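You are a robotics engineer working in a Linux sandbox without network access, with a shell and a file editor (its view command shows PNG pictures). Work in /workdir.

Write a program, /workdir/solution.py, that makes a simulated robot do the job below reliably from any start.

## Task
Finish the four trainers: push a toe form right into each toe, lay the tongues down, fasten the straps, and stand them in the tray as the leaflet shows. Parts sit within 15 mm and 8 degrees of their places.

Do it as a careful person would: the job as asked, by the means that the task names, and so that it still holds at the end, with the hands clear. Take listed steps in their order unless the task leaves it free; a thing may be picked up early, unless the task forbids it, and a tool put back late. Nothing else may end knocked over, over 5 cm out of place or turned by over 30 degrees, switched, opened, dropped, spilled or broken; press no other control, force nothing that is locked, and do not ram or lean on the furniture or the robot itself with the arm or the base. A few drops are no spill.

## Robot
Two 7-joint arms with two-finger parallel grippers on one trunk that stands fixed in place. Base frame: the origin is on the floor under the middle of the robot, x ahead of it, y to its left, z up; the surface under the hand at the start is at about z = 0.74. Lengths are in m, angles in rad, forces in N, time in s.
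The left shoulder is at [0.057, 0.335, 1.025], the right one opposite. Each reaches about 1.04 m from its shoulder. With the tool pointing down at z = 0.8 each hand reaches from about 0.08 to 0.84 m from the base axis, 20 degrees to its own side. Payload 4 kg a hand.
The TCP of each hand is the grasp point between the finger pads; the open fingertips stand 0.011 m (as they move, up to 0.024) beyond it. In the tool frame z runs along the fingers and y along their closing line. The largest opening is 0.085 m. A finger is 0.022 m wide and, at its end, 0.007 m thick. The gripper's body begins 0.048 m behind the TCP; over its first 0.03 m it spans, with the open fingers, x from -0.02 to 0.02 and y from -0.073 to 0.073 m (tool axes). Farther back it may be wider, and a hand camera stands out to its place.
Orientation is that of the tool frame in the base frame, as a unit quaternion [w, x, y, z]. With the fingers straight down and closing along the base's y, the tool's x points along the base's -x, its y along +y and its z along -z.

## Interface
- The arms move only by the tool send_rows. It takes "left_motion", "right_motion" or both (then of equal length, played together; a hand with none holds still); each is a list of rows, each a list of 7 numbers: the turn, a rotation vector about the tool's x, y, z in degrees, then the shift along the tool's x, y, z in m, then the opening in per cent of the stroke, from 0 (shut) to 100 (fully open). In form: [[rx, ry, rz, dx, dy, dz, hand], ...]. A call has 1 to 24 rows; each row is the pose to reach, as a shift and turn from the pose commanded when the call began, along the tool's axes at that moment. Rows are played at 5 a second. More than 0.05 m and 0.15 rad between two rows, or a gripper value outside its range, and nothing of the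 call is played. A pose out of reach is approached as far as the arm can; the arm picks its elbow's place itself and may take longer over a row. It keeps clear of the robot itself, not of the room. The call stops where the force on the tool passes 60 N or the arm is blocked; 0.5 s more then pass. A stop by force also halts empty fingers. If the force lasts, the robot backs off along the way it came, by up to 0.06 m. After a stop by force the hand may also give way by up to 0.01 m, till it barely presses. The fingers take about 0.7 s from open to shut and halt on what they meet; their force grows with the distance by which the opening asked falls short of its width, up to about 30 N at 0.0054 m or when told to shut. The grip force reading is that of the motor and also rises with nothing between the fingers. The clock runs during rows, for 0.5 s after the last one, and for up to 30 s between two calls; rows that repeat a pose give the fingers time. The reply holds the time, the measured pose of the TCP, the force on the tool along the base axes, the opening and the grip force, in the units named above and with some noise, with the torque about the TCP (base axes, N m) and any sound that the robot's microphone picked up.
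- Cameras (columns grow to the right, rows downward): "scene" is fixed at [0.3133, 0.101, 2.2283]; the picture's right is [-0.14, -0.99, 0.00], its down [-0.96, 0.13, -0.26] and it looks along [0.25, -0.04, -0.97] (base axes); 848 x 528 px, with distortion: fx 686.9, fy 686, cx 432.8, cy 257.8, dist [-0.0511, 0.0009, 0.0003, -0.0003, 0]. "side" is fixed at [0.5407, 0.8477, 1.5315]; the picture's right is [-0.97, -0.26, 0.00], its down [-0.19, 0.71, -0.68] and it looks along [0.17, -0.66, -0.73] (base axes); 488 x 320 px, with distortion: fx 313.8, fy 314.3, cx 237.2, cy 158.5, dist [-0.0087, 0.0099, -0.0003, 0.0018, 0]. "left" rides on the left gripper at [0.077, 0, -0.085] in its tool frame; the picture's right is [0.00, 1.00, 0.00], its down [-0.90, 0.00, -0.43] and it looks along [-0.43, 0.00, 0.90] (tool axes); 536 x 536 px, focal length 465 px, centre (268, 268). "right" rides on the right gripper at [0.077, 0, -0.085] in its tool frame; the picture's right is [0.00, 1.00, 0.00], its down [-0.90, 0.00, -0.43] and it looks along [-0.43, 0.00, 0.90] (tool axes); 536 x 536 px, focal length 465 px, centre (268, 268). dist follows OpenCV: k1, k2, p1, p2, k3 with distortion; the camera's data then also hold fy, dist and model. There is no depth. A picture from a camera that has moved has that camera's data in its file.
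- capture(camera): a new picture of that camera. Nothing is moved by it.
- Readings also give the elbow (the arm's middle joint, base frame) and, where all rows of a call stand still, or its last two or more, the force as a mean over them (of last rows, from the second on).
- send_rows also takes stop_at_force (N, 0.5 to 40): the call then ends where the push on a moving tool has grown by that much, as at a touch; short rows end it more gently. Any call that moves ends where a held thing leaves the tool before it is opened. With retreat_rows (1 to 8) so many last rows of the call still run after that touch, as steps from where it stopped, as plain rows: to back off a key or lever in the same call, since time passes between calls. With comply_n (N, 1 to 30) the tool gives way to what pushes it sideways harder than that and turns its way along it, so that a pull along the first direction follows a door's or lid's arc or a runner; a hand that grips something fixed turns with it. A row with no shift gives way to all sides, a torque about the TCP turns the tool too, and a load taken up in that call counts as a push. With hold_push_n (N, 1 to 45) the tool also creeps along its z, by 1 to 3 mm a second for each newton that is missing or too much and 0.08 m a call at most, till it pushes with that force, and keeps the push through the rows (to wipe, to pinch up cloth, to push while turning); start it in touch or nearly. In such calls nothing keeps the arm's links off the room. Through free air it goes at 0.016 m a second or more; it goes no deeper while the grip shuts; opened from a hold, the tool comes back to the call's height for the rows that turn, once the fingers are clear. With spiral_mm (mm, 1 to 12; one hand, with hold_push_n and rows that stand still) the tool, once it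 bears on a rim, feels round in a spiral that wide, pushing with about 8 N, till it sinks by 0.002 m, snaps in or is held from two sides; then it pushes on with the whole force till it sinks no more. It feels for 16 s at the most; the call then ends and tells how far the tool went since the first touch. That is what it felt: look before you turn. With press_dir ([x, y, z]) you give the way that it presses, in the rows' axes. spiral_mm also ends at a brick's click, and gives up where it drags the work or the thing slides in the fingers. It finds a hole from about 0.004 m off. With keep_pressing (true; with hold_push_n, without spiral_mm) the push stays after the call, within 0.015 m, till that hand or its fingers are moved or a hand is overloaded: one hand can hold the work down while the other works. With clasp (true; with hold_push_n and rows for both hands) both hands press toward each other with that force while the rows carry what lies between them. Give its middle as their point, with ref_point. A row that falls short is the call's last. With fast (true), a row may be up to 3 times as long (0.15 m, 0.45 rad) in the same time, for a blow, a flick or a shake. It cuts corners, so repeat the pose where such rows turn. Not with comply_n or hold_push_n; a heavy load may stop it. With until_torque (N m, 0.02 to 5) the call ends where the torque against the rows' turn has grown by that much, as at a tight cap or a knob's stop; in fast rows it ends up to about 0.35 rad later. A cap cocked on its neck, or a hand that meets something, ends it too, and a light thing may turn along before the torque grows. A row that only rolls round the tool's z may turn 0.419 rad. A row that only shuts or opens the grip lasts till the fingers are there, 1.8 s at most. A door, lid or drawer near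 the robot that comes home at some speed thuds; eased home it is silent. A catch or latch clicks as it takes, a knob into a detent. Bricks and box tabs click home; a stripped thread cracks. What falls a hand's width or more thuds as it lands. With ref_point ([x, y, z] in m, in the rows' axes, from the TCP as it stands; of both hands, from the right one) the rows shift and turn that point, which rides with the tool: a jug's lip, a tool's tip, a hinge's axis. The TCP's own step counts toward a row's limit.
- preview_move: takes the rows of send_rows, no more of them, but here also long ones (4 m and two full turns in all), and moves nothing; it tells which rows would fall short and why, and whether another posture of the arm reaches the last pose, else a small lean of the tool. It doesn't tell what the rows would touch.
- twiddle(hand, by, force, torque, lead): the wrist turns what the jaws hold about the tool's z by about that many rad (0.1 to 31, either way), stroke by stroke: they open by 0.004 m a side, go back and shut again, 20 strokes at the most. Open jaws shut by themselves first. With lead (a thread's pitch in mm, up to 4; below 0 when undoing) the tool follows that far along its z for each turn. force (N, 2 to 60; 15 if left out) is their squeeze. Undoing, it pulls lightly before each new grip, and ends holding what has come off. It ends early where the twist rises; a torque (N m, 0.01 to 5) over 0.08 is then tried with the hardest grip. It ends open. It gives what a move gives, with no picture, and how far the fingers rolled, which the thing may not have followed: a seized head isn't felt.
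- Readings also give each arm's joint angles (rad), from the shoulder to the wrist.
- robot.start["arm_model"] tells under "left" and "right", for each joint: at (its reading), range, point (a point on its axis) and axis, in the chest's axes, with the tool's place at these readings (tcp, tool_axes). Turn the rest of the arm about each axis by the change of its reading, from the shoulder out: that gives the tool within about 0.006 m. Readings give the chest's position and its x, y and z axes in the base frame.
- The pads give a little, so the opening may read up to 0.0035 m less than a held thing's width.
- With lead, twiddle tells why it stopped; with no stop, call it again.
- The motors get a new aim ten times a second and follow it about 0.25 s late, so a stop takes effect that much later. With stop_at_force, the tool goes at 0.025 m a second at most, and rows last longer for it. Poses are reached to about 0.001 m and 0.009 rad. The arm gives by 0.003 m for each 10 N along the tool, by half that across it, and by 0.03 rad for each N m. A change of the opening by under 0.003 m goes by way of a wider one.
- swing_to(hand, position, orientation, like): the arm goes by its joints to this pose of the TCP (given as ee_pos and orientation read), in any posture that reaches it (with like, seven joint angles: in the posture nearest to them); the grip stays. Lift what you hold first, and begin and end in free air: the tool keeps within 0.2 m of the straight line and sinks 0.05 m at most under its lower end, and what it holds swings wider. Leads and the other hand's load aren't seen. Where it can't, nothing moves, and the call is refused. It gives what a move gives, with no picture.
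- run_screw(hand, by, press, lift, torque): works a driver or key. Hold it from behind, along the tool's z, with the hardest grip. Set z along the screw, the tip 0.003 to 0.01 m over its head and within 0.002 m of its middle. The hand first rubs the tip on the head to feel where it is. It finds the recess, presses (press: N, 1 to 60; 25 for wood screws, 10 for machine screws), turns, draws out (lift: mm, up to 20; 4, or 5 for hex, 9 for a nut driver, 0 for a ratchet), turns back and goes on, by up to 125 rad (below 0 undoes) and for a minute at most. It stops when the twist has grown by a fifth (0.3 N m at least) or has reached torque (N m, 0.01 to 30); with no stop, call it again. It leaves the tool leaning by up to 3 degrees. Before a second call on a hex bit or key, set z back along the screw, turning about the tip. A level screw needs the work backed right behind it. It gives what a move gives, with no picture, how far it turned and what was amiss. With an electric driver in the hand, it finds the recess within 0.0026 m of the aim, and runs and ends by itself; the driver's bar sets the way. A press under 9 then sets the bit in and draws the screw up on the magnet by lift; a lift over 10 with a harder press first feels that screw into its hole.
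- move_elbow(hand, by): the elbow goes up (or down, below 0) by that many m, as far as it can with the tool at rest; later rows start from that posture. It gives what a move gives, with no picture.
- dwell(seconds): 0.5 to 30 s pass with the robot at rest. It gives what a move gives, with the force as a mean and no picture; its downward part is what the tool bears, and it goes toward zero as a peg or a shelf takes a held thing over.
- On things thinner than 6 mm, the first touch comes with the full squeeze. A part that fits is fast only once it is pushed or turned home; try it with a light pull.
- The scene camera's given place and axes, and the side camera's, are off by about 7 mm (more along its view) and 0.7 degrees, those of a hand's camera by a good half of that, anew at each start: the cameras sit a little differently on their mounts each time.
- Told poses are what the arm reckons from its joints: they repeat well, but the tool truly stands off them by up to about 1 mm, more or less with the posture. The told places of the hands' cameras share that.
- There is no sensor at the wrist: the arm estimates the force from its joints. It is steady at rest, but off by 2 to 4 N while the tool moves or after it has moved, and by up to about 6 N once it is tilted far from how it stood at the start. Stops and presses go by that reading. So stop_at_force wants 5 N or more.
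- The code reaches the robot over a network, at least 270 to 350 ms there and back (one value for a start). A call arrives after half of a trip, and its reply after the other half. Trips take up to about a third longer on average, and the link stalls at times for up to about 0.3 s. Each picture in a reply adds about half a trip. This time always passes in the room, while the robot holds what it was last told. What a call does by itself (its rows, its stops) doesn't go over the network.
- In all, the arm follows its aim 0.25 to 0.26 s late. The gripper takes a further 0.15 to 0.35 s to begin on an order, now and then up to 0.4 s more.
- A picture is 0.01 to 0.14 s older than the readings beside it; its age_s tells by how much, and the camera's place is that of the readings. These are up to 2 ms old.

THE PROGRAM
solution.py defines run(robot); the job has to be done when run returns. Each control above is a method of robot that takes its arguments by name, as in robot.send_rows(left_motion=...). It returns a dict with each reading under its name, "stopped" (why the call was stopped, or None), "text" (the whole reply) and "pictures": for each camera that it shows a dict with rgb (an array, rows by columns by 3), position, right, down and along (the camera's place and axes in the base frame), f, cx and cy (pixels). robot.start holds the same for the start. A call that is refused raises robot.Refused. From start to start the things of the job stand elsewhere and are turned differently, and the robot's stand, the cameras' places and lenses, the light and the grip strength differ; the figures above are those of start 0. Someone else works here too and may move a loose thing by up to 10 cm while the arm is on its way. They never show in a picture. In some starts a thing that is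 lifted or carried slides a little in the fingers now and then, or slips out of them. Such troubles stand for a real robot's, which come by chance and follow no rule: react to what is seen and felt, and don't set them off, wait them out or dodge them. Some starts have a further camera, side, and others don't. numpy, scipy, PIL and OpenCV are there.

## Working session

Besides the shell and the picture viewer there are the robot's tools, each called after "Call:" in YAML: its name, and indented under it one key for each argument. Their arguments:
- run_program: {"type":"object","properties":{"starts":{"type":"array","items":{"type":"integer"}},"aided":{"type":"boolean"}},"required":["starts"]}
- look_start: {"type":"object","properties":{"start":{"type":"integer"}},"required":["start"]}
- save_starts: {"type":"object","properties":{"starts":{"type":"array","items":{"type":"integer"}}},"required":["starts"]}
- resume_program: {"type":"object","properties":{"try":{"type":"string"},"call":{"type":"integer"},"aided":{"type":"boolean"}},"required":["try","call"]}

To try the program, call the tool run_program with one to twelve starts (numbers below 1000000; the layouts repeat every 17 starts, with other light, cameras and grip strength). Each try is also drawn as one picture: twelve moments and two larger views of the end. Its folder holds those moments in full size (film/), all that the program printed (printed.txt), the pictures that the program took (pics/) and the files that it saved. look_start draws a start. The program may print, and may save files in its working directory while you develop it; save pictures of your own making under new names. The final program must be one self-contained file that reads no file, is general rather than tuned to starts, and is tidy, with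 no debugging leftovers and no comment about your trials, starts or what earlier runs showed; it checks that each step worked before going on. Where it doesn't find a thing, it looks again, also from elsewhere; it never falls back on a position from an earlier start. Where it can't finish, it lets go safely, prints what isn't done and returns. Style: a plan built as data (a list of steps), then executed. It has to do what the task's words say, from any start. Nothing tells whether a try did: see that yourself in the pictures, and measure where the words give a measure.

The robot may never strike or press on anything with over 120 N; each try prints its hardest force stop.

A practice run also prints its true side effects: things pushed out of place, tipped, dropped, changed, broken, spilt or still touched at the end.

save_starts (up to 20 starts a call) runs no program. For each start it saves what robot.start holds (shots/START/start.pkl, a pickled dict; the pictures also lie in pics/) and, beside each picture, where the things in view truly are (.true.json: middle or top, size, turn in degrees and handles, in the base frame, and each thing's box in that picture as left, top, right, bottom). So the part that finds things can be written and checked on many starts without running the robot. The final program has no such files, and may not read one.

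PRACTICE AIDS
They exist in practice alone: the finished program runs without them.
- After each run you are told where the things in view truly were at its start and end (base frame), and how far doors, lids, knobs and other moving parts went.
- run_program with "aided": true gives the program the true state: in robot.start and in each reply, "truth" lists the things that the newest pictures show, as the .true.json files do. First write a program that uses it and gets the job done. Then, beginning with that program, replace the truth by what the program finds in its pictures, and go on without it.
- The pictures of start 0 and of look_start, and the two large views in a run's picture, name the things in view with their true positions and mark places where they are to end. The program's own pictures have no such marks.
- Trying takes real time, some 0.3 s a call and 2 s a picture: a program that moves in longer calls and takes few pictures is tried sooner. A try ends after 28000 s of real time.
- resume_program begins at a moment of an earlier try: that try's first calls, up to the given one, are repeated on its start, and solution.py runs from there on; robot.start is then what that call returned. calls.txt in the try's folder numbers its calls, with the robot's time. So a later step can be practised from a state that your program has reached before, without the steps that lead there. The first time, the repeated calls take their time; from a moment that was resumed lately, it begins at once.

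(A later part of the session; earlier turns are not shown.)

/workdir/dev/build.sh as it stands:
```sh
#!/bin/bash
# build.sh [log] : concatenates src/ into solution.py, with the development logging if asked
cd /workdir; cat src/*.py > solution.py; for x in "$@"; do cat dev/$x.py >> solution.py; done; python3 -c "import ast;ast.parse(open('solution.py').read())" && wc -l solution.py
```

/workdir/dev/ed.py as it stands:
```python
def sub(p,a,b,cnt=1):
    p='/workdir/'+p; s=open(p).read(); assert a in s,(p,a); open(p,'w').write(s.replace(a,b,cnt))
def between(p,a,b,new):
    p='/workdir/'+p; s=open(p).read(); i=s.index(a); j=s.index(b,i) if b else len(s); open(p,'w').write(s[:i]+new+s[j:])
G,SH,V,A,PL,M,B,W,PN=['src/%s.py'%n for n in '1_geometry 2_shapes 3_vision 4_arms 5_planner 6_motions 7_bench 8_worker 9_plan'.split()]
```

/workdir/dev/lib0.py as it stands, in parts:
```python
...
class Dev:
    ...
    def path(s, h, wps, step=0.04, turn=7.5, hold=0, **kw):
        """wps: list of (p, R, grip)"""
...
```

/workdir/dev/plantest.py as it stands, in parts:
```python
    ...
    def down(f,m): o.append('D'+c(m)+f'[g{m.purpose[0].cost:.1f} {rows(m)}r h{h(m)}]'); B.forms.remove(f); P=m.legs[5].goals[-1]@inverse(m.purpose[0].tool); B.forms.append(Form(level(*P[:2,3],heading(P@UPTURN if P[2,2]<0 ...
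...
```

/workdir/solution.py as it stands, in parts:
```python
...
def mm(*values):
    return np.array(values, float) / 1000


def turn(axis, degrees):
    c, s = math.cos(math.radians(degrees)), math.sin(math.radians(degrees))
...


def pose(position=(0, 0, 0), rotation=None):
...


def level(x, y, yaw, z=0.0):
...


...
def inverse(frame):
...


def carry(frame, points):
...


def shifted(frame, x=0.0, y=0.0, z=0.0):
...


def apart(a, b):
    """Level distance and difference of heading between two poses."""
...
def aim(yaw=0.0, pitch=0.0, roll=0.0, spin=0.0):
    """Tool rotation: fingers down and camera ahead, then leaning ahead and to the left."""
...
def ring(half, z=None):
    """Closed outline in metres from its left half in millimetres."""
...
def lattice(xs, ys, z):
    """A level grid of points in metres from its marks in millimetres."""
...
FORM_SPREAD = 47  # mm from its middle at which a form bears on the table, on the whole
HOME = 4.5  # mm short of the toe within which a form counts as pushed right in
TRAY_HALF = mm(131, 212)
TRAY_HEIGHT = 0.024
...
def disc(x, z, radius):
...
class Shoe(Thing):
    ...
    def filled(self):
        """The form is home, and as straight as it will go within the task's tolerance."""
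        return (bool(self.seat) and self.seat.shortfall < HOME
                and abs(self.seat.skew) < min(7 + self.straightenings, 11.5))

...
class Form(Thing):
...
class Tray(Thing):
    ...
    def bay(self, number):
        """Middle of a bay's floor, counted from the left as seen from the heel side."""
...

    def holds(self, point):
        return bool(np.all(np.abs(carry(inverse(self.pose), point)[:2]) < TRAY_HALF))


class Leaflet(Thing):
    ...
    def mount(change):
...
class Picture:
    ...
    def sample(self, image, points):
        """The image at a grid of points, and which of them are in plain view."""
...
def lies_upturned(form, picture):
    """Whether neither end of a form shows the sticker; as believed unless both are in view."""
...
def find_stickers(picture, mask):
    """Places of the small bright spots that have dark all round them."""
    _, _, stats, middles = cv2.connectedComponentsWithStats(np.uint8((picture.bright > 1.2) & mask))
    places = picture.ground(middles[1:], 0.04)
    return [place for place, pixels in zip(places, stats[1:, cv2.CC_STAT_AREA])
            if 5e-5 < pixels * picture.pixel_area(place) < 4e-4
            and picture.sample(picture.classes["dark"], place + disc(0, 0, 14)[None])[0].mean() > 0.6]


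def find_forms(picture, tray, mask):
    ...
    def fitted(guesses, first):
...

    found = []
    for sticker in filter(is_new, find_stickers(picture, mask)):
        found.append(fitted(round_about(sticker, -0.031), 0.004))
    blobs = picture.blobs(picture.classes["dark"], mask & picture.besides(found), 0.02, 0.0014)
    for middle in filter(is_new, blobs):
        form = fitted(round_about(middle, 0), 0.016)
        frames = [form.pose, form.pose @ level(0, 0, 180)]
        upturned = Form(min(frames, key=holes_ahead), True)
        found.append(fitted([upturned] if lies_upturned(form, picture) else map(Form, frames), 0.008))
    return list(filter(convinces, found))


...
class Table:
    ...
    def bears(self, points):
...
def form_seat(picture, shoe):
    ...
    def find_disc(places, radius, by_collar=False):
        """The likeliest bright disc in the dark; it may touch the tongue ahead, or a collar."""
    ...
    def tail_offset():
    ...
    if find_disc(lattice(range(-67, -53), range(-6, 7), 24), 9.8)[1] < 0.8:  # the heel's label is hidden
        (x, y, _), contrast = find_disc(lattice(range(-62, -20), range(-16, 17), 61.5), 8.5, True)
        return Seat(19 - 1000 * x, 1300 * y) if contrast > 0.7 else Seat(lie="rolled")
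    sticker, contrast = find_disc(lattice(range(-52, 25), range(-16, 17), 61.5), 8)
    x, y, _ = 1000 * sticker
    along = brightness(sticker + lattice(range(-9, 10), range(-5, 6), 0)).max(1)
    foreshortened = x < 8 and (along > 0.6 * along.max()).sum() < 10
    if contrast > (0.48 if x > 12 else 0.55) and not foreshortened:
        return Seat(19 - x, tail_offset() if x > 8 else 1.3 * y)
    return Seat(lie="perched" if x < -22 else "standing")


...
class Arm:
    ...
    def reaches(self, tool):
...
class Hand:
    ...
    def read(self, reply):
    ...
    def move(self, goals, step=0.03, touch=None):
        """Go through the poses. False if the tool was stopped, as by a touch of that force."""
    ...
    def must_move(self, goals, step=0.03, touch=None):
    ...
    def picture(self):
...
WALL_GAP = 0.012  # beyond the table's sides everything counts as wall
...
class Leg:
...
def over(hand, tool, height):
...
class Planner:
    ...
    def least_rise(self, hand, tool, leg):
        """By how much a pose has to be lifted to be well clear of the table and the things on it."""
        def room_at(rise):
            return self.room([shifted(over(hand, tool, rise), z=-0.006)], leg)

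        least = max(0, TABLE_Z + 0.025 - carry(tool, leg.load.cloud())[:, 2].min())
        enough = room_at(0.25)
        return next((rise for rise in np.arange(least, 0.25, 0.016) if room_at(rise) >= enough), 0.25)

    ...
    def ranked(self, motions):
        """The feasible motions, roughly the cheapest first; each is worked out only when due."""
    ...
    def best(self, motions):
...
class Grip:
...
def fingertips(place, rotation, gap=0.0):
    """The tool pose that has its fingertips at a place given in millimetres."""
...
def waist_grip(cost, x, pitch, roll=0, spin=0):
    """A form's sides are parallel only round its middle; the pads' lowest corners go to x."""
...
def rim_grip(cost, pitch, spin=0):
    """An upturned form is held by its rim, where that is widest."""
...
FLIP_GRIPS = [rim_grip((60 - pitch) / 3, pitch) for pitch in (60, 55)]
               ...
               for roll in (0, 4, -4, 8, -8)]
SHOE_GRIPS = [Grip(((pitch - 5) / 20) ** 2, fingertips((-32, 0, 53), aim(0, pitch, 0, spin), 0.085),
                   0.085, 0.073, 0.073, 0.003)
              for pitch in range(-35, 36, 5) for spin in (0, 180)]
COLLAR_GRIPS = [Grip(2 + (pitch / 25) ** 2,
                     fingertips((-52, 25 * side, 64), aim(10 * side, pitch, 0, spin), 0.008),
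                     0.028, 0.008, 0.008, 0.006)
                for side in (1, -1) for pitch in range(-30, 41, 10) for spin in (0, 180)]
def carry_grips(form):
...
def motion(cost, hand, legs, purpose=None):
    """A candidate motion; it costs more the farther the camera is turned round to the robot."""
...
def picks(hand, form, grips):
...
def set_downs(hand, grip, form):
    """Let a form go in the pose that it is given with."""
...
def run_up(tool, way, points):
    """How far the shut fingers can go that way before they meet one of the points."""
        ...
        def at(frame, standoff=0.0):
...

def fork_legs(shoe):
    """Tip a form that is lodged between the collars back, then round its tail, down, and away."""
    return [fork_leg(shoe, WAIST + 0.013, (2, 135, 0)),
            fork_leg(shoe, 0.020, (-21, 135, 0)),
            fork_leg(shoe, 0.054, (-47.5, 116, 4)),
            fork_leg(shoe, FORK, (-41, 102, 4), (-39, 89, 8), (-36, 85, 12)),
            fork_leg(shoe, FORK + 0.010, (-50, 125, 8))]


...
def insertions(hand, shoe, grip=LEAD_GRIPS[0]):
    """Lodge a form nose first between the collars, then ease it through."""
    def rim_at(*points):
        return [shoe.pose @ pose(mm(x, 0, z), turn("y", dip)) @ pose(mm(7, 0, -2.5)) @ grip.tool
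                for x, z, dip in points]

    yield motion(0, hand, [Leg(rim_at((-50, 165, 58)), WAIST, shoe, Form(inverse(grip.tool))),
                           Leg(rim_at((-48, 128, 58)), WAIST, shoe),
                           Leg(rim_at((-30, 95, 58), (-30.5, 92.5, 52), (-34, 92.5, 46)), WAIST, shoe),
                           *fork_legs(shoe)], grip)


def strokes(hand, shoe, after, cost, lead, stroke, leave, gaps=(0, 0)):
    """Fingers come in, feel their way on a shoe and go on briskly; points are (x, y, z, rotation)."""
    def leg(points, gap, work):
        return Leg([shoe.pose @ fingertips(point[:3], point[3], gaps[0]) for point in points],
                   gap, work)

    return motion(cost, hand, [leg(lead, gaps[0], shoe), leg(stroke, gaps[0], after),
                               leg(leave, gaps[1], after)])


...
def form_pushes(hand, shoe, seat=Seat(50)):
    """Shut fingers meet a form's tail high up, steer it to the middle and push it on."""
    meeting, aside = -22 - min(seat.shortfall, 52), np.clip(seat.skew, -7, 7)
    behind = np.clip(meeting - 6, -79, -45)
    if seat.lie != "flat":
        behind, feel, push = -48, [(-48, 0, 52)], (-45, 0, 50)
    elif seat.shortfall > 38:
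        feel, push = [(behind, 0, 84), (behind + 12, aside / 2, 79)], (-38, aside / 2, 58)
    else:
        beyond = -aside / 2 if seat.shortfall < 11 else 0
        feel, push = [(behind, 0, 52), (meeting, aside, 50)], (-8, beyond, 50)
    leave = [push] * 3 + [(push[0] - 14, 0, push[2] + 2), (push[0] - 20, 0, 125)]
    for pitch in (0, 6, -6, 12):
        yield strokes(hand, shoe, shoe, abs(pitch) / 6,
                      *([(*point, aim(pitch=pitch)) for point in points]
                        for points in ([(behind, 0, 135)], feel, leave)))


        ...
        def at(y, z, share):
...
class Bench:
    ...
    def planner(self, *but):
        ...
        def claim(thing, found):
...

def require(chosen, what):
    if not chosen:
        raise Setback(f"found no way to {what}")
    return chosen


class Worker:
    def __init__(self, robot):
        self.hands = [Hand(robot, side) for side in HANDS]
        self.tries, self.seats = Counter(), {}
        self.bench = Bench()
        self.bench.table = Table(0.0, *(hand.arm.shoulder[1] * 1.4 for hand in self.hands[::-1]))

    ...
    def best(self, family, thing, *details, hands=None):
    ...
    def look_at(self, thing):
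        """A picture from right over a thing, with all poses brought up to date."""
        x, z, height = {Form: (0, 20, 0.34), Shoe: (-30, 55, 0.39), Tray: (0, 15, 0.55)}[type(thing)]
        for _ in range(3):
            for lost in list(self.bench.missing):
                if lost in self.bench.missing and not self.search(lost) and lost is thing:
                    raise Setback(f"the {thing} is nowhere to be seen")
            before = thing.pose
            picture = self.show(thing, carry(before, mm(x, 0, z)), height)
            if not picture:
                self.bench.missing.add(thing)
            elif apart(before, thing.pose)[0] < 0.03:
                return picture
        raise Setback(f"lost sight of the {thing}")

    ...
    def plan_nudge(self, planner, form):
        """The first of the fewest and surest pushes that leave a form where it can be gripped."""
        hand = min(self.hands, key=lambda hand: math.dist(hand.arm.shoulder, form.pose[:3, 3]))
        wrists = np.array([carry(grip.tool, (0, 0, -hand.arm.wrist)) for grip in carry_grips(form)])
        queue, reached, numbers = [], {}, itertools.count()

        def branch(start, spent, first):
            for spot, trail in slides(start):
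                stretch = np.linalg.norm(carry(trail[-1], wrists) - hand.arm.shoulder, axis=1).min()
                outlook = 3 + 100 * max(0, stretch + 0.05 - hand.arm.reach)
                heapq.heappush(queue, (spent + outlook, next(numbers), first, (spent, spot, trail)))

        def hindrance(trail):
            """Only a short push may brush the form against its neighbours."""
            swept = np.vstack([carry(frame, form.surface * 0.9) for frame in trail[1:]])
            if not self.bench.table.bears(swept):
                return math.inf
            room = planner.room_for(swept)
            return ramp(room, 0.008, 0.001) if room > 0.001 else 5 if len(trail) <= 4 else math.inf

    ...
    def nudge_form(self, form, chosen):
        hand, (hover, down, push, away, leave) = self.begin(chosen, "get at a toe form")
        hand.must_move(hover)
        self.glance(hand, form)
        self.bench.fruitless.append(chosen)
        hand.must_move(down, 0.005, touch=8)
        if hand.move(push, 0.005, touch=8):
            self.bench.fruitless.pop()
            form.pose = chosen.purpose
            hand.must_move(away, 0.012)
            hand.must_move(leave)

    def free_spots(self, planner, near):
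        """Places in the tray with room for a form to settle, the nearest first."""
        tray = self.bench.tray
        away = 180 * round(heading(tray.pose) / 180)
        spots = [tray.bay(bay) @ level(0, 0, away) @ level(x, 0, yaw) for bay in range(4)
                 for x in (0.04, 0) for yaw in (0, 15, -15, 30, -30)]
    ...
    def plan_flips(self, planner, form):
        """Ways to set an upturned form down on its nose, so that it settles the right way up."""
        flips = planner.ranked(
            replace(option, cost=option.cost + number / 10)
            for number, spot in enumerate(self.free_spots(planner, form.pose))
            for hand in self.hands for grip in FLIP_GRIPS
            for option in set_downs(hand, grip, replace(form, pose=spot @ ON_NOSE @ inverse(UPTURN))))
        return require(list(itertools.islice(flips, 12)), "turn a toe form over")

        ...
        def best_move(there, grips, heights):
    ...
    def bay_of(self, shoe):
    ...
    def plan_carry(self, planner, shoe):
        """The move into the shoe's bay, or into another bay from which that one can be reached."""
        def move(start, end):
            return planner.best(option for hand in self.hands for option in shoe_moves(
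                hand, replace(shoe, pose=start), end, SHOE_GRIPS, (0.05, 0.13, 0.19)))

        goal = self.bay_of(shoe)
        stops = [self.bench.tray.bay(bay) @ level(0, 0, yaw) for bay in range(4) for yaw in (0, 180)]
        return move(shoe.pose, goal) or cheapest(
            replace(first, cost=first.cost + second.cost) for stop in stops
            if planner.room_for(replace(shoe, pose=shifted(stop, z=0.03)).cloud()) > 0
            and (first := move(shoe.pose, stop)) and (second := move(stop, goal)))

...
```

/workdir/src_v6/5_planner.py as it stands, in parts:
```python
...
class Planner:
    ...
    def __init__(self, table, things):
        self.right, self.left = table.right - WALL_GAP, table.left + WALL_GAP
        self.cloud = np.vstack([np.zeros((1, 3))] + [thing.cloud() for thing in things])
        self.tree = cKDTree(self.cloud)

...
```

```bash
cd /workdir/dev && cat > /tmp/y.py <<'EOF'
import numpy as np
np.set_printoptions(precision=1,suppress=True,linewidth=200)
R=np.load('yaw4.npy')
for lo,hi in ((5,20),(20,47),(47,60)):
    Q=R[(R[:,0]>=lo)&(R[:,0]<hi)]
    print(lo,hi,len(Q))
    for name,e in (('1.3*sticker',1.3*Q[:,5]-Q[:,3]),('holes tail',Q[:,6]-Q[:,3]),('holes yaw',Q[:,7]-Q[:,2])):
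        print('   ',name,e.mean().round(2),e.std().round(2),np.percentile(abs(e),[90,100]).round(1))
Q=R[(R[:,0]>=47)&((R[:,2]>2)|(R[:,2]<-5))]; print('x y yaw tail | short sticker tail yaw'); print(Q[np.argsort(Q[:,2])])
EOF
python3 /tmp/y.py
```

```text
5 20 68
    1.3*sticker -1.78 2.27 [4.6 8.4]
    holes tail -0.09 0.82 [1.4 2. ]
    holes yaw -0.25 1.41 [2. 5.]
20 47 90
    1.3*sticker -1.35 1.69 [3.7 5.6]
    holes tail -0.2 0.71 [1.2 1.7]
    holes yaw 0.31 1.05 [2. 2.]
47 60 97
    1.3*sticker -0.62 1.57 [2.6 3.5]
    holes tail -0.28 0.71 [1.3 2.1]
    holes yaw 0.13 1.63 [3. 4.]
x y yaw tail | short sticker tail yaw
[[ 49.    3.   -8.   10.9   3.    7.   10.6  -8. ]
 [ 50.3   2.8  -7.    9.7   3.    7.   10.1  -8. ]
 [ 50.3   2.8  -7.    9.7   2.    7.   10.1  -8. ]
 [ 50.3   2.8  -7.    9.7   2.    7.   10.1  -8. ]
 [ 50.9   2.7  -7.    9.6   0.    7.    9.7  -6. ]
 [ 50.4   4.5  -7.   11.4   2.    7.    9.3  -4. ]
 [ 50.3   4.1  -7.   11.    1.    7.    9.8  -4. ]
 [ 51.1   3.2  -7.   10.2   1.    7.    8.8  -4. ]
 [ 50.2   3.4  -6.    9.3   2.    6.    9.3  -4. ]
 [ 50.1   4.4  -6.   10.4   1.    6.    9.3  -4. ]
 [ 50.9   3.6  -6.    9.5   1.    6.    9.1  -8. ]
 [ 51.6   3.   -6.    9.    1.    6.    9.2  -6. ]
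 [ 50.2   4.5  -6.   10.5   2.    7.    9.4  -2. ]
 [ 51.1   3.2  -6.    9.2   1.    7.    8.8  -4. ]
 [ 50.2   4.5  -6.   10.5   1.    7.    9.7  -6. ]
 [ 50.4   3.5  -6.    9.5   1.    6.    8.8  -4. ]
 [ 50.9   4.2  -6.   10.2   1.    7.    9.7  -6. ]
 [ 51.    4.   -6.   10.    1.    6.    8.7  -6. ]
 [ 50.9   4.1  -6.   10.1   1.    6.    9.7  -6. ]
 [ 50.9   4.2  -6.   10.2   1.    7.    9.3  -4. ]
 [ 50.8   4.6  -6.   10.6   1.    7.   10.2  -6. ]
 [ 51.    3.   -6.    9.    1.    6.    8.7  -6. ]
 [ 51.2   3.8  -6.    9.8   1.    8.   10.2  -6. ]
 [ 50.1   3.3  -6.    9.3   1.    7.   10.6  -8. ]
 [ 50.7   3.7  -6.    9.7   1.    6.    9.3  -4. ]
 [ 51.    2.9  -6.    8.8   1.    7.    8.7  -6. ]
 [ 52.    2.5   6.   -3.5   0.   -0.   -2.8   4. ]
 [ 52.    2.5   6.   -3.5   0.   -0.   -2.8   4. ]
 [ 52.3   3.1   6.   -2.8   1.   -1.   -3.2   6. ]
 [ 53.1   1.6   8.   -6.4   0.   -3.   -7.5  10. ]
 [ 49.8   0.4   8.   -7.5   1.   -4.   -8.   10. ]
 [ 49.8   0.4   8.   -7.5   1.   -5.   -8.5  10. ]
 [ 52.1  -1.5  11.  -12.4  -1.   -8.  -12.1   8. ]
 [ 52.2  -0.5  11.  -11.4  -1.   -7.  -11.6   8. ]
 [ 52.1  -1.5  11.  -12.4  -1.   -8.  -13.   10. ]
 [ 50.   -1.5  13.  -14.3   1.  -10.  -15.8  14. ]
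 [ 52.1  -0.6  13.  -13.5  -1.   -8.  -14.8  14. ]
 [ 53.   -1.7  13.  -14.5  -1.   -9.  -15.3  14. ]
 [ 53.   -1.7  13.  -14.5  -1.   -9.  -14.8  14. ]
 [ 52.1  -0.6  13.  -13.5  -2.   -9.  -14.4  12. ]]
```

```bash
cd /workdir/dev && cat > /tmp/e.py <<'EOF'
import sys; sys.path.insert(0,'/workdir/dev')
from ed import *
sub(SH,'HOME = 4.5','FORM_LINE = 2.2  # mm toward a shoe\'s inner side at which a form lies straight in the toe\nHOME = 4.5')
sub(SH,'''        return (bool(self.seat) and self.seat.shortfall < HOME
                and abs(self.seat.skew) < min(7 + self.straightenings, 11.5))''',
'''        leeway = min(4.5 + self.straightenings, 8.5)
        return (bool(self.seat) and self.seat.shortfall < HOME
                and abs(self.seat.skew - FORM_LINE * self.side) < leeway)''')
sub(V,'tail_offset() if x > 8 else 1.3 * y','tail_offset() if x > -20 else 1.3 * y')
between(M,'    if seat.lie != "flat":\n        behind, feel','    for pitch in (0, 6, -6, 12):','''    if seat.lie != "flat":
        behind, feel, push = -48, [(-48, 0, 52)], [(-45, 0, 50)]
    elif seat.shortfall > 38:
        feel, push = [(behind, 0, 84), (behind + 12, aside / 2, 79)], [(-38, aside / 2, 58)]
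    else:
        across = np.clip(aside - 1.5 * (seat.skew - FORM_LINE * shoe.side), -6, 6)
        feel = [(behind, 0, 52), (meeting, aside, 50)]
        push = [(min(meeting + 20, -8), across, 50), (-8, across, 50)]
    x, _, z = push[-1]
    leave = push + push[-1:] * 2 + [(x - 14, 0, z + 2), (x - 20, 0, 125)]
''')
sub(M,'steer it to the middle and push it on','steer it into line and push it on')
sub(SH,'''    def holds(self, point):
        return bool(np.all(np.abs(carry(inverse(self.pose), point)[:2]) < TRAY_HALF))''',
'''    def holds(self, points):
        """Whether a point, or any of several, is over the tray."""
        return bool((np.abs(carry(inverse(self.pose), points)[..., :2]) < TRAY_HALF).all(-1).any())''')
sub(W,'''            """Only a short push may brush the form against its neighbours."""
            swept = np.vstack([carry(frame, form.surface * 0.9) for frame in trail[1:]])
            if not self.bench.table.bears(swept):
                return math.inf
''','''            """Only a short push may brush the form against its neighbours, and seldom the tray."""
            swept = np.vstack([carry(frame, form.surface * 0.9) for frame in trail[1:]])
            if not self.bench.table.bears(swept) or spares_tray and tray.holds(swept):
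                return math.inf
''')
sub(W,'''        queue, reached, numbers = [], {}, itertools.count()
''','''        queue, reached, numbers, tray = [], {}, itertools.count(), self.bench.tray
        spares_tray = self.tray_shift > 0.024 and not tray.holds(form.pose[:3, 3])
''')
sub(W,'''            hand.must_move(away, 0.012)
            hand.must_move(leave)

    def free_spots''','''            hand.must_move(away, 0.012)
            hand.must_move(leave)
        tray, before = self.bench.tray, self.bench.tray.pose
        if tray.holds(carry(chosen.purpose, form.surface * 1.15)):
            self.look_at(tray)
            self.tray_shift += apart(before, tray.pose)[0]

    def free_spots''')
sub(W,'''        self.tries, self.seats = Counter(), {}
''','''        self.tries = Counter()  # at each form, and in a row without gain at each shoe
        self.seats = {}  # how the form sat in each shoe before the last try at it
        self.tray_shift = 0.0  # how far pushed forms have shoved the tray
''')
EOF
python3 /tmp/e.py && ./build.sh && cd .. && awk 'length>100{print FILENAME": "FNR": "$0}' src/*.py; python3 -m pyflakes solution.py 2>&1 | head; python3 -m flake8 --version 2>&1 | head -1
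```

```text
2300 solution.py
src/2_shapes.py: 25: TAIL_HOLES = ring([(-6.7, 7.6, -1.5), (-17, 7.4, -2.5), (-4.4, 14.7, -8.5), (-14, 13, -9.5)])  # from the sticker
src/2_shapes.py: 28: ON_NOSE = pose(mm(57, 0, 3), turn("y", 59)) @ pose(mm(-57, 0, 0))  # from where it settles on its base
src/3_vision.py: 342:             and picture.sample(picture.classes["dark"], place + disc(0, 0, 14)[None])[0].mean() > 0.6]
src/3_vision.py: 373:         found.append(fitted([upturned] if lies_upturned(form, picture) else map(Form, frames), 0.008))
src/3_vision.py: 473:     if find_disc(lattice(range(-67, -53), range(-6, 7), 24), 9.8)[1] < 0.8:  # the heel's label is hidden
src/4_arms.py: 91:         """Joint angles (posture, step, joint) along a path, for the postures that can keep to it."""
src/5_planner.py: 61:         self.front, self.right, self.left = table.front, table.right - WALL_GAP, table.left + WALL_GAP
src/5_planner.py: 164:         """By how much a pose has to be lifted to be well clear of the table and the things on it."""
src/5_planner.py: 170:         return next((rise for rise in np.arange(least, 0.25, 0.016) if room_at(rise) >= enough), 0.25)
src/5_planner.py: 190:         """The cost of passing close by things, and of a fall: from high up, or by the table's edge."""
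src/6_motions.py: 38: RIM_GRIPS = [rim_grip((pitch / 45) ** 2, pitch, spin) for pitch in range(-60, 61, 10) for spin in (0, 180)]
src/6_motions.py: 39: WAIST_GRIPS = [waist_grip((roll / 6) ** 2 + (pitch / 45) ** 2 + abs(x - 4) / 10, x, pitch, roll, spin)
src/6_motions.py: 110:         yield level(*mm(x, y), way), list(itertools.accumulate([start] + [stride] * count, np.matmul))
src/6_motions.py: 132:             tool, way = fingertips(1000 * carry(frame @ spot, place), rotation), (frame @ spot)[:3, 0]
src/6_motions.py: 133:             return shifted(tool, *way * (min(run_up(tool, way, carry(frame, form.surface)), 0) - standoff))
src/6_motions.py: 137:             yield motion((pitch / 40) ** 4 + abs(yaw) / 80 + tip / 20 + 120 * max(spot[0, 3], 0), hand,
src/6_motions.py: 144:     return Leg([shoe.pose @ fingertips((x, y, z), aim(pitch=pitch), FORK) for x, z, pitch in points],
src/6_motions.py: 191:                            Leg(rim_at((-30, 95, 58), (-30.5, 92.5, 52), (-34, 92.5, 46)), WAIST, shoe),
src/6_motions.py: 196:     """Fingers come in, feel their way on a shoe and go on briskly; points are (x, y, z, rotation)."""
src/6_motions.py: 271:                 (55, 135, 0.5), (40, 122, 0.2), (28, 112, 0), (20, 105, 0), (18, 100, 0), (18, 87, 0)]
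src/7_bench.py: 75:         """A rough stand-in for a form that lies on a shoe or leans against it; None if none does."""
src/7_bench.py: 86:         """Stop looking for a thing; a form that is nowhere to be seen may be in any of the shoes."""
src/7_bench.py: 94:         """Return the missing things that a picture shows; forms that nobody expected are noted too."""
src/7_bench.py: 109:             claim(min(lost, key=lambda form: min(apart(form.pose, new.pose) for new in found)), found)
src/8_worker.py: 66:         """(hand, spot, yaws); views that are turned against each other tie down a camera's mount."""
src/8_worker.py: 108:         """A picture of a spot, with the poses brought up to date; None if the thing is not in it."""
src/8_worker.py: 127:         x, z, height = {Form: (0, 20, 0.34), Shoe: (-30, 55, 0.39), Tray: (0, 15, 0.55)}[type(thing)]
src/8_worker.py: 221:         if not hand.move(lodge.goals, 0.005, touch=8) and hand.pose[2, 3] > lodge.goals[0][2, 3] + 0.008:
src/8_worker.py: 254:                     yield pick, replace(down, cost=down.cost + pick.purpose.cost + cost), final and there
src/8_worker.py: 298:                 planner.best(picks(hand, replace(form, pose=frame), carry_grips(form))) for frame in trail[:-3:-1])))
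src/8_worker.py: 337:             for option in set_downs(hand, grip, replace(form, pose=spot @ ON_NOSE @ inverse(UPTURN))))
src/8_worker.py: 536:                 move = best_move(there, SHOE_GRIPS, (0.008, 0.04)) or best_move(there, COLLAR_GRIPS, (0,))
src/8_worker.py: 578:         stops = [self.bench.tray.bay(bay) @ level(0, 0, yaw) for bay in range(4) for yaw in (0, 180)]
src/9_plan.py: 13:     shoes = sorted(worker.bench.shoes, key=lambda shoe: -apart(shoe.pose, worker.bench.tray.pose)[0])
python3.13: No module named pyflakes
python3.13: No module named flake8
```

```bash
cd /workdir/dev && cat > /tmp/e.py <<'EOF'
import sys; sys.path.insert(0,'/workdir/dev')
from ed import *
between(SH,'TAIL_HOLES =','TRAY_HALF =','''# The air holes in a form's tail, from the middle of its sticker.
TAIL_HOLES = ring([(-6.7, 7.6, -1.5), (-17, 7.4, -2.5), (-4.4, 14.7, -8.5), (-14, 13, -9.5)])
# Other ways for a form to lie than on its base; from its nose it settles on its base.
UPTURN = pose(mm(2.5, 0, 32), turn("y", 11) @ turn("x", 180))
ON_SIDE = pose(mm(0, 20, 0), turn("x", 90))
ON_NOSE = pose(mm(57, 0, 3), turn("y", 59)) @ pose(mm(-57, 0, 0))
WAIST = 0.048  # the opening at which a form is held
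RIM = 0.058  # the same for an upturned form
WAIST_HEIGHT = 0.016  # just under its shoulders, which keep it from sliding out
FORK = 0.038  # the opening that fits round a form's rear without squeezing it
FORM_SPREAD = 47  # mm from its middle at which a form bears on the table, on the whole
FORM_LINE = 2.2  # mm toward a shoe's inner side at which a form lies straight in the toe
HOME = 4.5  # mm short of the toe within which a form counts as pushed right in
''')
sub(V,'''    _, _, stats, middles = cv2.connectedComponentsWithStats(np.uint8((picture.bright > 1.2) & mask))
''','''    def dark_around(place):
        return picture.sample(picture.classes["dark"], place + disc(0, 0, 14)[None])[0].mean()

    _, _, stats, middles = cv2.connectedComponentsWithStats(np.uint8((picture.bright > 1.2) & mask))
''')
sub(V,''' < 4e-4
            and picture.sample(picture.classes["dark"], place + disc(0, 0, 14)[None])[0].mean() > 0.6]''',' < 4e-4 and dark_around(place) > 0.6]')
sub(V,'''        upturned = Form(min(frames, key=holes_ahead), True)
        found.append(fitted([upturned] if lies_upturned(form, picture) else map(Form, frames), 0.008))
''','''        guesses = map(Form, frames)
        if lies_upturned(form, picture):
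            guesses = [Form(min(frames, key=holes_ahead), upturned=True)]
        found.append(fitted(guesses, 0.008))
''')
sub(V,'''    if find_disc(lattice(range(-67, -53), range(-6, 7), 24), 9.8)[1] < 0.8:  # the heel's label is hidden
''','''    heel_label_shows = find_disc(lattice(range(-67, -53), range(-6, 7), 24), 9.8)[1] >= 0.8
    if not heel_label_shows:
''')
sub(A,'along a path, for the postures that can keep to it.','along a path, for the postures that keep to it.')
sub(PL,'''        self.front, self.right, self.left = table.front, table.right - WALL_GAP, table.left + WALL_GAP
        self.fruitless = fruitless
''','''        self.right, self.left = table.right - WALL_GAP, table.left + WALL_GAP
        self.front, self.fruitless = table.front, fruitless
''')
sub(PL,'By how much a pose has to be lifted to be well clear of the table and the things on it.','How far a pose has to be lifted to be well clear of the table and the things on it.')
sub(PL,'''        enough = room_at(0.25)
        return next((rise for rise in np.arange(least, 0.25, 0.016) if room_at(rise) >= enough), 0.25)''','''        rises, enough = np.arange(least, 0.25, 0.016), room_at(0.25)
        return next((rise for rise in rises if room_at(rise) >= enough), 0.25)''')
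sub(PL,"The cost of passing close by things, and of a fall: from high up, or by the table's edge.","The cost of passing close by things, and of a fall from high up or off the table.")
between(M,'RIM_GRIPS =','SHOE_GRIPS =','''RIM_GRIPS = [rim_grip((pitch / 45) ** 2, pitch, spin)
             for pitch in range(-60, 61, 10) for spin in (0, 180)]
WAIST_GRIPS = [waist_grip((roll / 6) ** 2 + (pitch / 45) ** 2 + abs(x - 4) / 10,
                          x, pitch, roll, spin)
               for x in (4, -2, 10) for pitch in range(-60, 61, 10) for spin in (0, 180)
               for roll in (0, 4, -4, 8, -8)]
''')
sub(M,'''        yield level(*mm(x, y), way), list(itertools.accumulate([start] + [stride] * count, np.matmul))
''','''        trail = list(itertools.accumulate([stride] * count, np.matmul, initial=start))
        yield level(*mm(x, y), way), trail
''')
between(M,'            tool, way = fingertips(1000','def fork_legs','''            contact = frame @ spot
            tool, way = fingertips(1000 * carry(contact, place), rotation), contact[:3, 0]
            overlap = max(0, -run_up(tool, way, carry(frame, form.surface)))
            return shifted(tool, *-way * (overlap + standoff))

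        if hand.arm.reaches(begin := at(trail[0], 0.008)) and hand.arm.reaches(at(trail[-1])):
            end = at(trail[-1], 0.008)
            cost = (pitch / 40) ** 4 + abs(yaw) / 80 + tip / 20 + 120 * max(spot[0, 3], 0)
            yield motion(cost, hand, [Leg([over(hand, begin, 0.05)], 0), Leg([begin], 0),
                                      Leg([at(frame) for frame in trail[1::2]], 0),
                                      Leg([end, over(hand, end, 0.05)], 0)], trail[-1])


def fork_leg(shoe, gap, *points):
    """A leg along a shoe's middle; points are (x, z, pitch) of the fingertips."""
    return Leg([shoe.pose @ fingertips((x, 0, z), aim(pitch=pitch), FORK)
                for x, z, pitch in points], gap, shoe)


''')
between(M,'    yield motion(0, hand, [Leg(rim_at((-50','def strokes','''    lodge = rim_at((-30, 95, 58), (-30.5, 92.5, 52), (-34, 92.5, 46))
    yield motion(0, hand, [Leg(rim_at((-50, 165, 58)), WAIST, shoe, Form(inverse(grip.tool))),
                           Leg(rim_at((-48, 128, 58)), WAIST, shoe), Leg(lodge, WAIST, shoe),
                           *fork_legs(shoe)], grip)


''')
sub(M,'Fingers come in, feel their way on a shoe and go on briskly; points are (x, y, z, rotation).','Fingers come in, feel their way on a shoe and go on; points are (x, y, z, rotation).')
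sub(M,'''                (55, 135, 0.5), (40, 122, 0.2), (28, 112, 0), (20, 105, 0), (18, 100, 0), (18, 87, 0)]''','''                (55, 135, 0.5), (40, 122, 0.2), (28, 112, 0), (20, 105, 0), (18, 100, 0),
                (18, 87, 0)]''')
sub(B,'A rough stand-in for a form that lies on a shoe or leans against it; None if none does.','A rough stand-in for a form that lies on a shoe or leans against it, if one does.')
sub(B,'a form that is nowhere to be seen may be in any of the shoes.','a form that is nowhere to be seen may be in any shoe.')
sub(B,'Return the missing things that a picture shows; forms that nobody expected are noted too.','Return the missing things that a picture shows; unexpected forms are noted too.')
sub(B,'''            claim(min(lost, key=lambda form: min(apart(form.pose, new.pose) for new in found)), found)
''','''            likeliest = min(lost, key=lambda form: min(apart(form.pose, new.pose) for new in found))
            claim(likeliest, found)
''')
sub(W,"(hand, spot, yaws); views that are turned against each other tie down a camera's mount.","(hand, spot, yaws); views turned against each other tie down a camera's mount.")
sub(W,"A picture of a spot, with the poses brought up to date; None if the thing is not in it.","A picture of a spot, with the poses brought up to date; None if it lacks the thing.")
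sub(W,'''        x, z, height = {Form: (0, 20, 0.34), Shoe: (-30, 55, 0.39), Tray: (0, 15, 0.55)}[type(thing)]
''','''        spot, height = CLOSE_LOOKS[type(thing)]
''')
sub(W,'carry(before, mm(x, 0, z)), height)','carry(before, spot), height)')
sub(W,'''def require(chosen, what):''','''# The spot on each kind of thing that a camera is aimed at, and from what height over the table.
CLOSE_LOOKS = {Form: (mm(0, 0, 20), 0.34), Shoe: (mm(-30, 0, 55), 0.39), Tray: (mm(0, 0, 15), 0.55)}


def require(chosen, what):''')
sub(W,'''        if not hand.move(lodge.goals, 0.005, touch=8) and hand.pose[2, 3] > lodge.goals[0][2, 3] + 0.008:
''','''        arrived = hand.move(lodge.goals, 0.005, touch=8)
        if not arrived and hand.pose[2, 3] > lodge.goals[0][2, 3] + 0.008:
''')
sub(W,'''                    yield pick, replace(down, cost=down.cost + pick.purpose.cost + cost), final and there
''','''                    total = down.cost + pick.purpose.cost + cost
                    yield pick, replace(down, cost=total), final and there
''')
sub(W,'''                planner.best(picks(hand, replace(form, pose=frame), carry_grips(form))) for frame in trail[:-3:-1])))''','''                planner.best(picks(hand, replace(form, pose=frame), carry_grips(form)))
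                for frame in trail[:-3:-1])))''')
between(W,'        flips = planner.ranked(','        return require(list(itertools.islice(flips','''        stands = [replace(form, pose=spot @ ON_NOSE @ inverse(UPTURN))
                  for spot in self.free_spots(planner, form.pose)]
        flips = planner.ranked(replace(option, cost=option.cost + number / 10)
                               for number, there in enumerate(stands)
                               for hand in self.hands for grip in FLIP_GRIPS
                               for option in set_downs(hand, grip, there))
''')
sub(W,'''                move = best_move(there, SHOE_GRIPS, (0.008, 0.04)) or best_move(there, COLLAR_GRIPS, (0,))''','''                move = (best_move(there, SHOE_GRIPS, (0.008, 0.04))
                        or best_move(there, COLLAR_GRIPS, (0,)))''')
sub(W,'''        goal = self.bay_of(shoe)
        stops = [self.bench.tray.bay(bay) @ level(0, 0, yaw) for bay in range(4) for yaw in (0, 180)]''','''        goal, tray = self.bay_of(shoe), self.bench.tray
        stops = [tray.bay(bay) @ level(0, 0, yaw) for bay in range(4) for yaw in (0, 180)]''')
sub(PN,'''    shoes = sorted(worker.bench.shoes, key=lambda shoe: -apart(shoe.pose, worker.bench.tray.pose)[0])
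''','''    bench = worker.bench
    shoes = sorted(bench.shoes, key=lambda shoe: -apart(shoe.pose, bench.tray.pose)[0])
''')
EOF
python3 /tmp/e.py && ./build.sh && cd .. && awk 'length>100{print FILENAME": "FNR": "$0}' src/*.py; python3 -c "import solution"; cat dev/planall.sh; cat > /tmp/unused.py <<'EOF'
import ast,re,collections
s=open('/workdir/solution.py').read(); t=ast.parse(s)
names=collections.Counter(re.findall(r'\w+',s))
for n in ast.walk(t):
    if isinstance(n,(ast.FunctionDef,ast.ClassDef)) and names[n.name]<2: print('def',n.name)
    if isinstance(n,ast.Name) and isinstance(n.ctx,ast.Store) and names[n.id]<2: print('var',n.id)
    if isinstance(n,ast.Attribute) and isinstance(n.ctx,ast.Store) and names[n.attr]<2: print('attr',n.attr)
    if isinstance(n,ast.FunctionDef):
        st={m.id for m in ast.walk(n) if isinstance(m,ast.Name) and isinstance(m.ctx,ast.Store)}|{a.arg for a in n.args.args}
        ld={m.id for m in ast.walk(n) if isinstance(m,ast.Name) and isinstance(m.ctx,ast.Load)}
        if st-ld-{'_','self'}: print('local',n.name,st-ld-{'_','self'})
EOF
python3 /tmp/unused.py
```

```text
2325 solution.py
#!/bin/bash
cd /workdir; export OMP_NUM_THREADS=1 OPENBLAS_NUM_THREADS=1
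echo ${@:-$(seq 0 16)} | tr ' ' '\n' | xargs -P2 -I{} sh -c 'python3 dev/plantest.py {} 2>&1 | tail -1' | sort -n
```

```bash
cd /workdir && dev/build.sh log
```

```text
2428 solution.py
```

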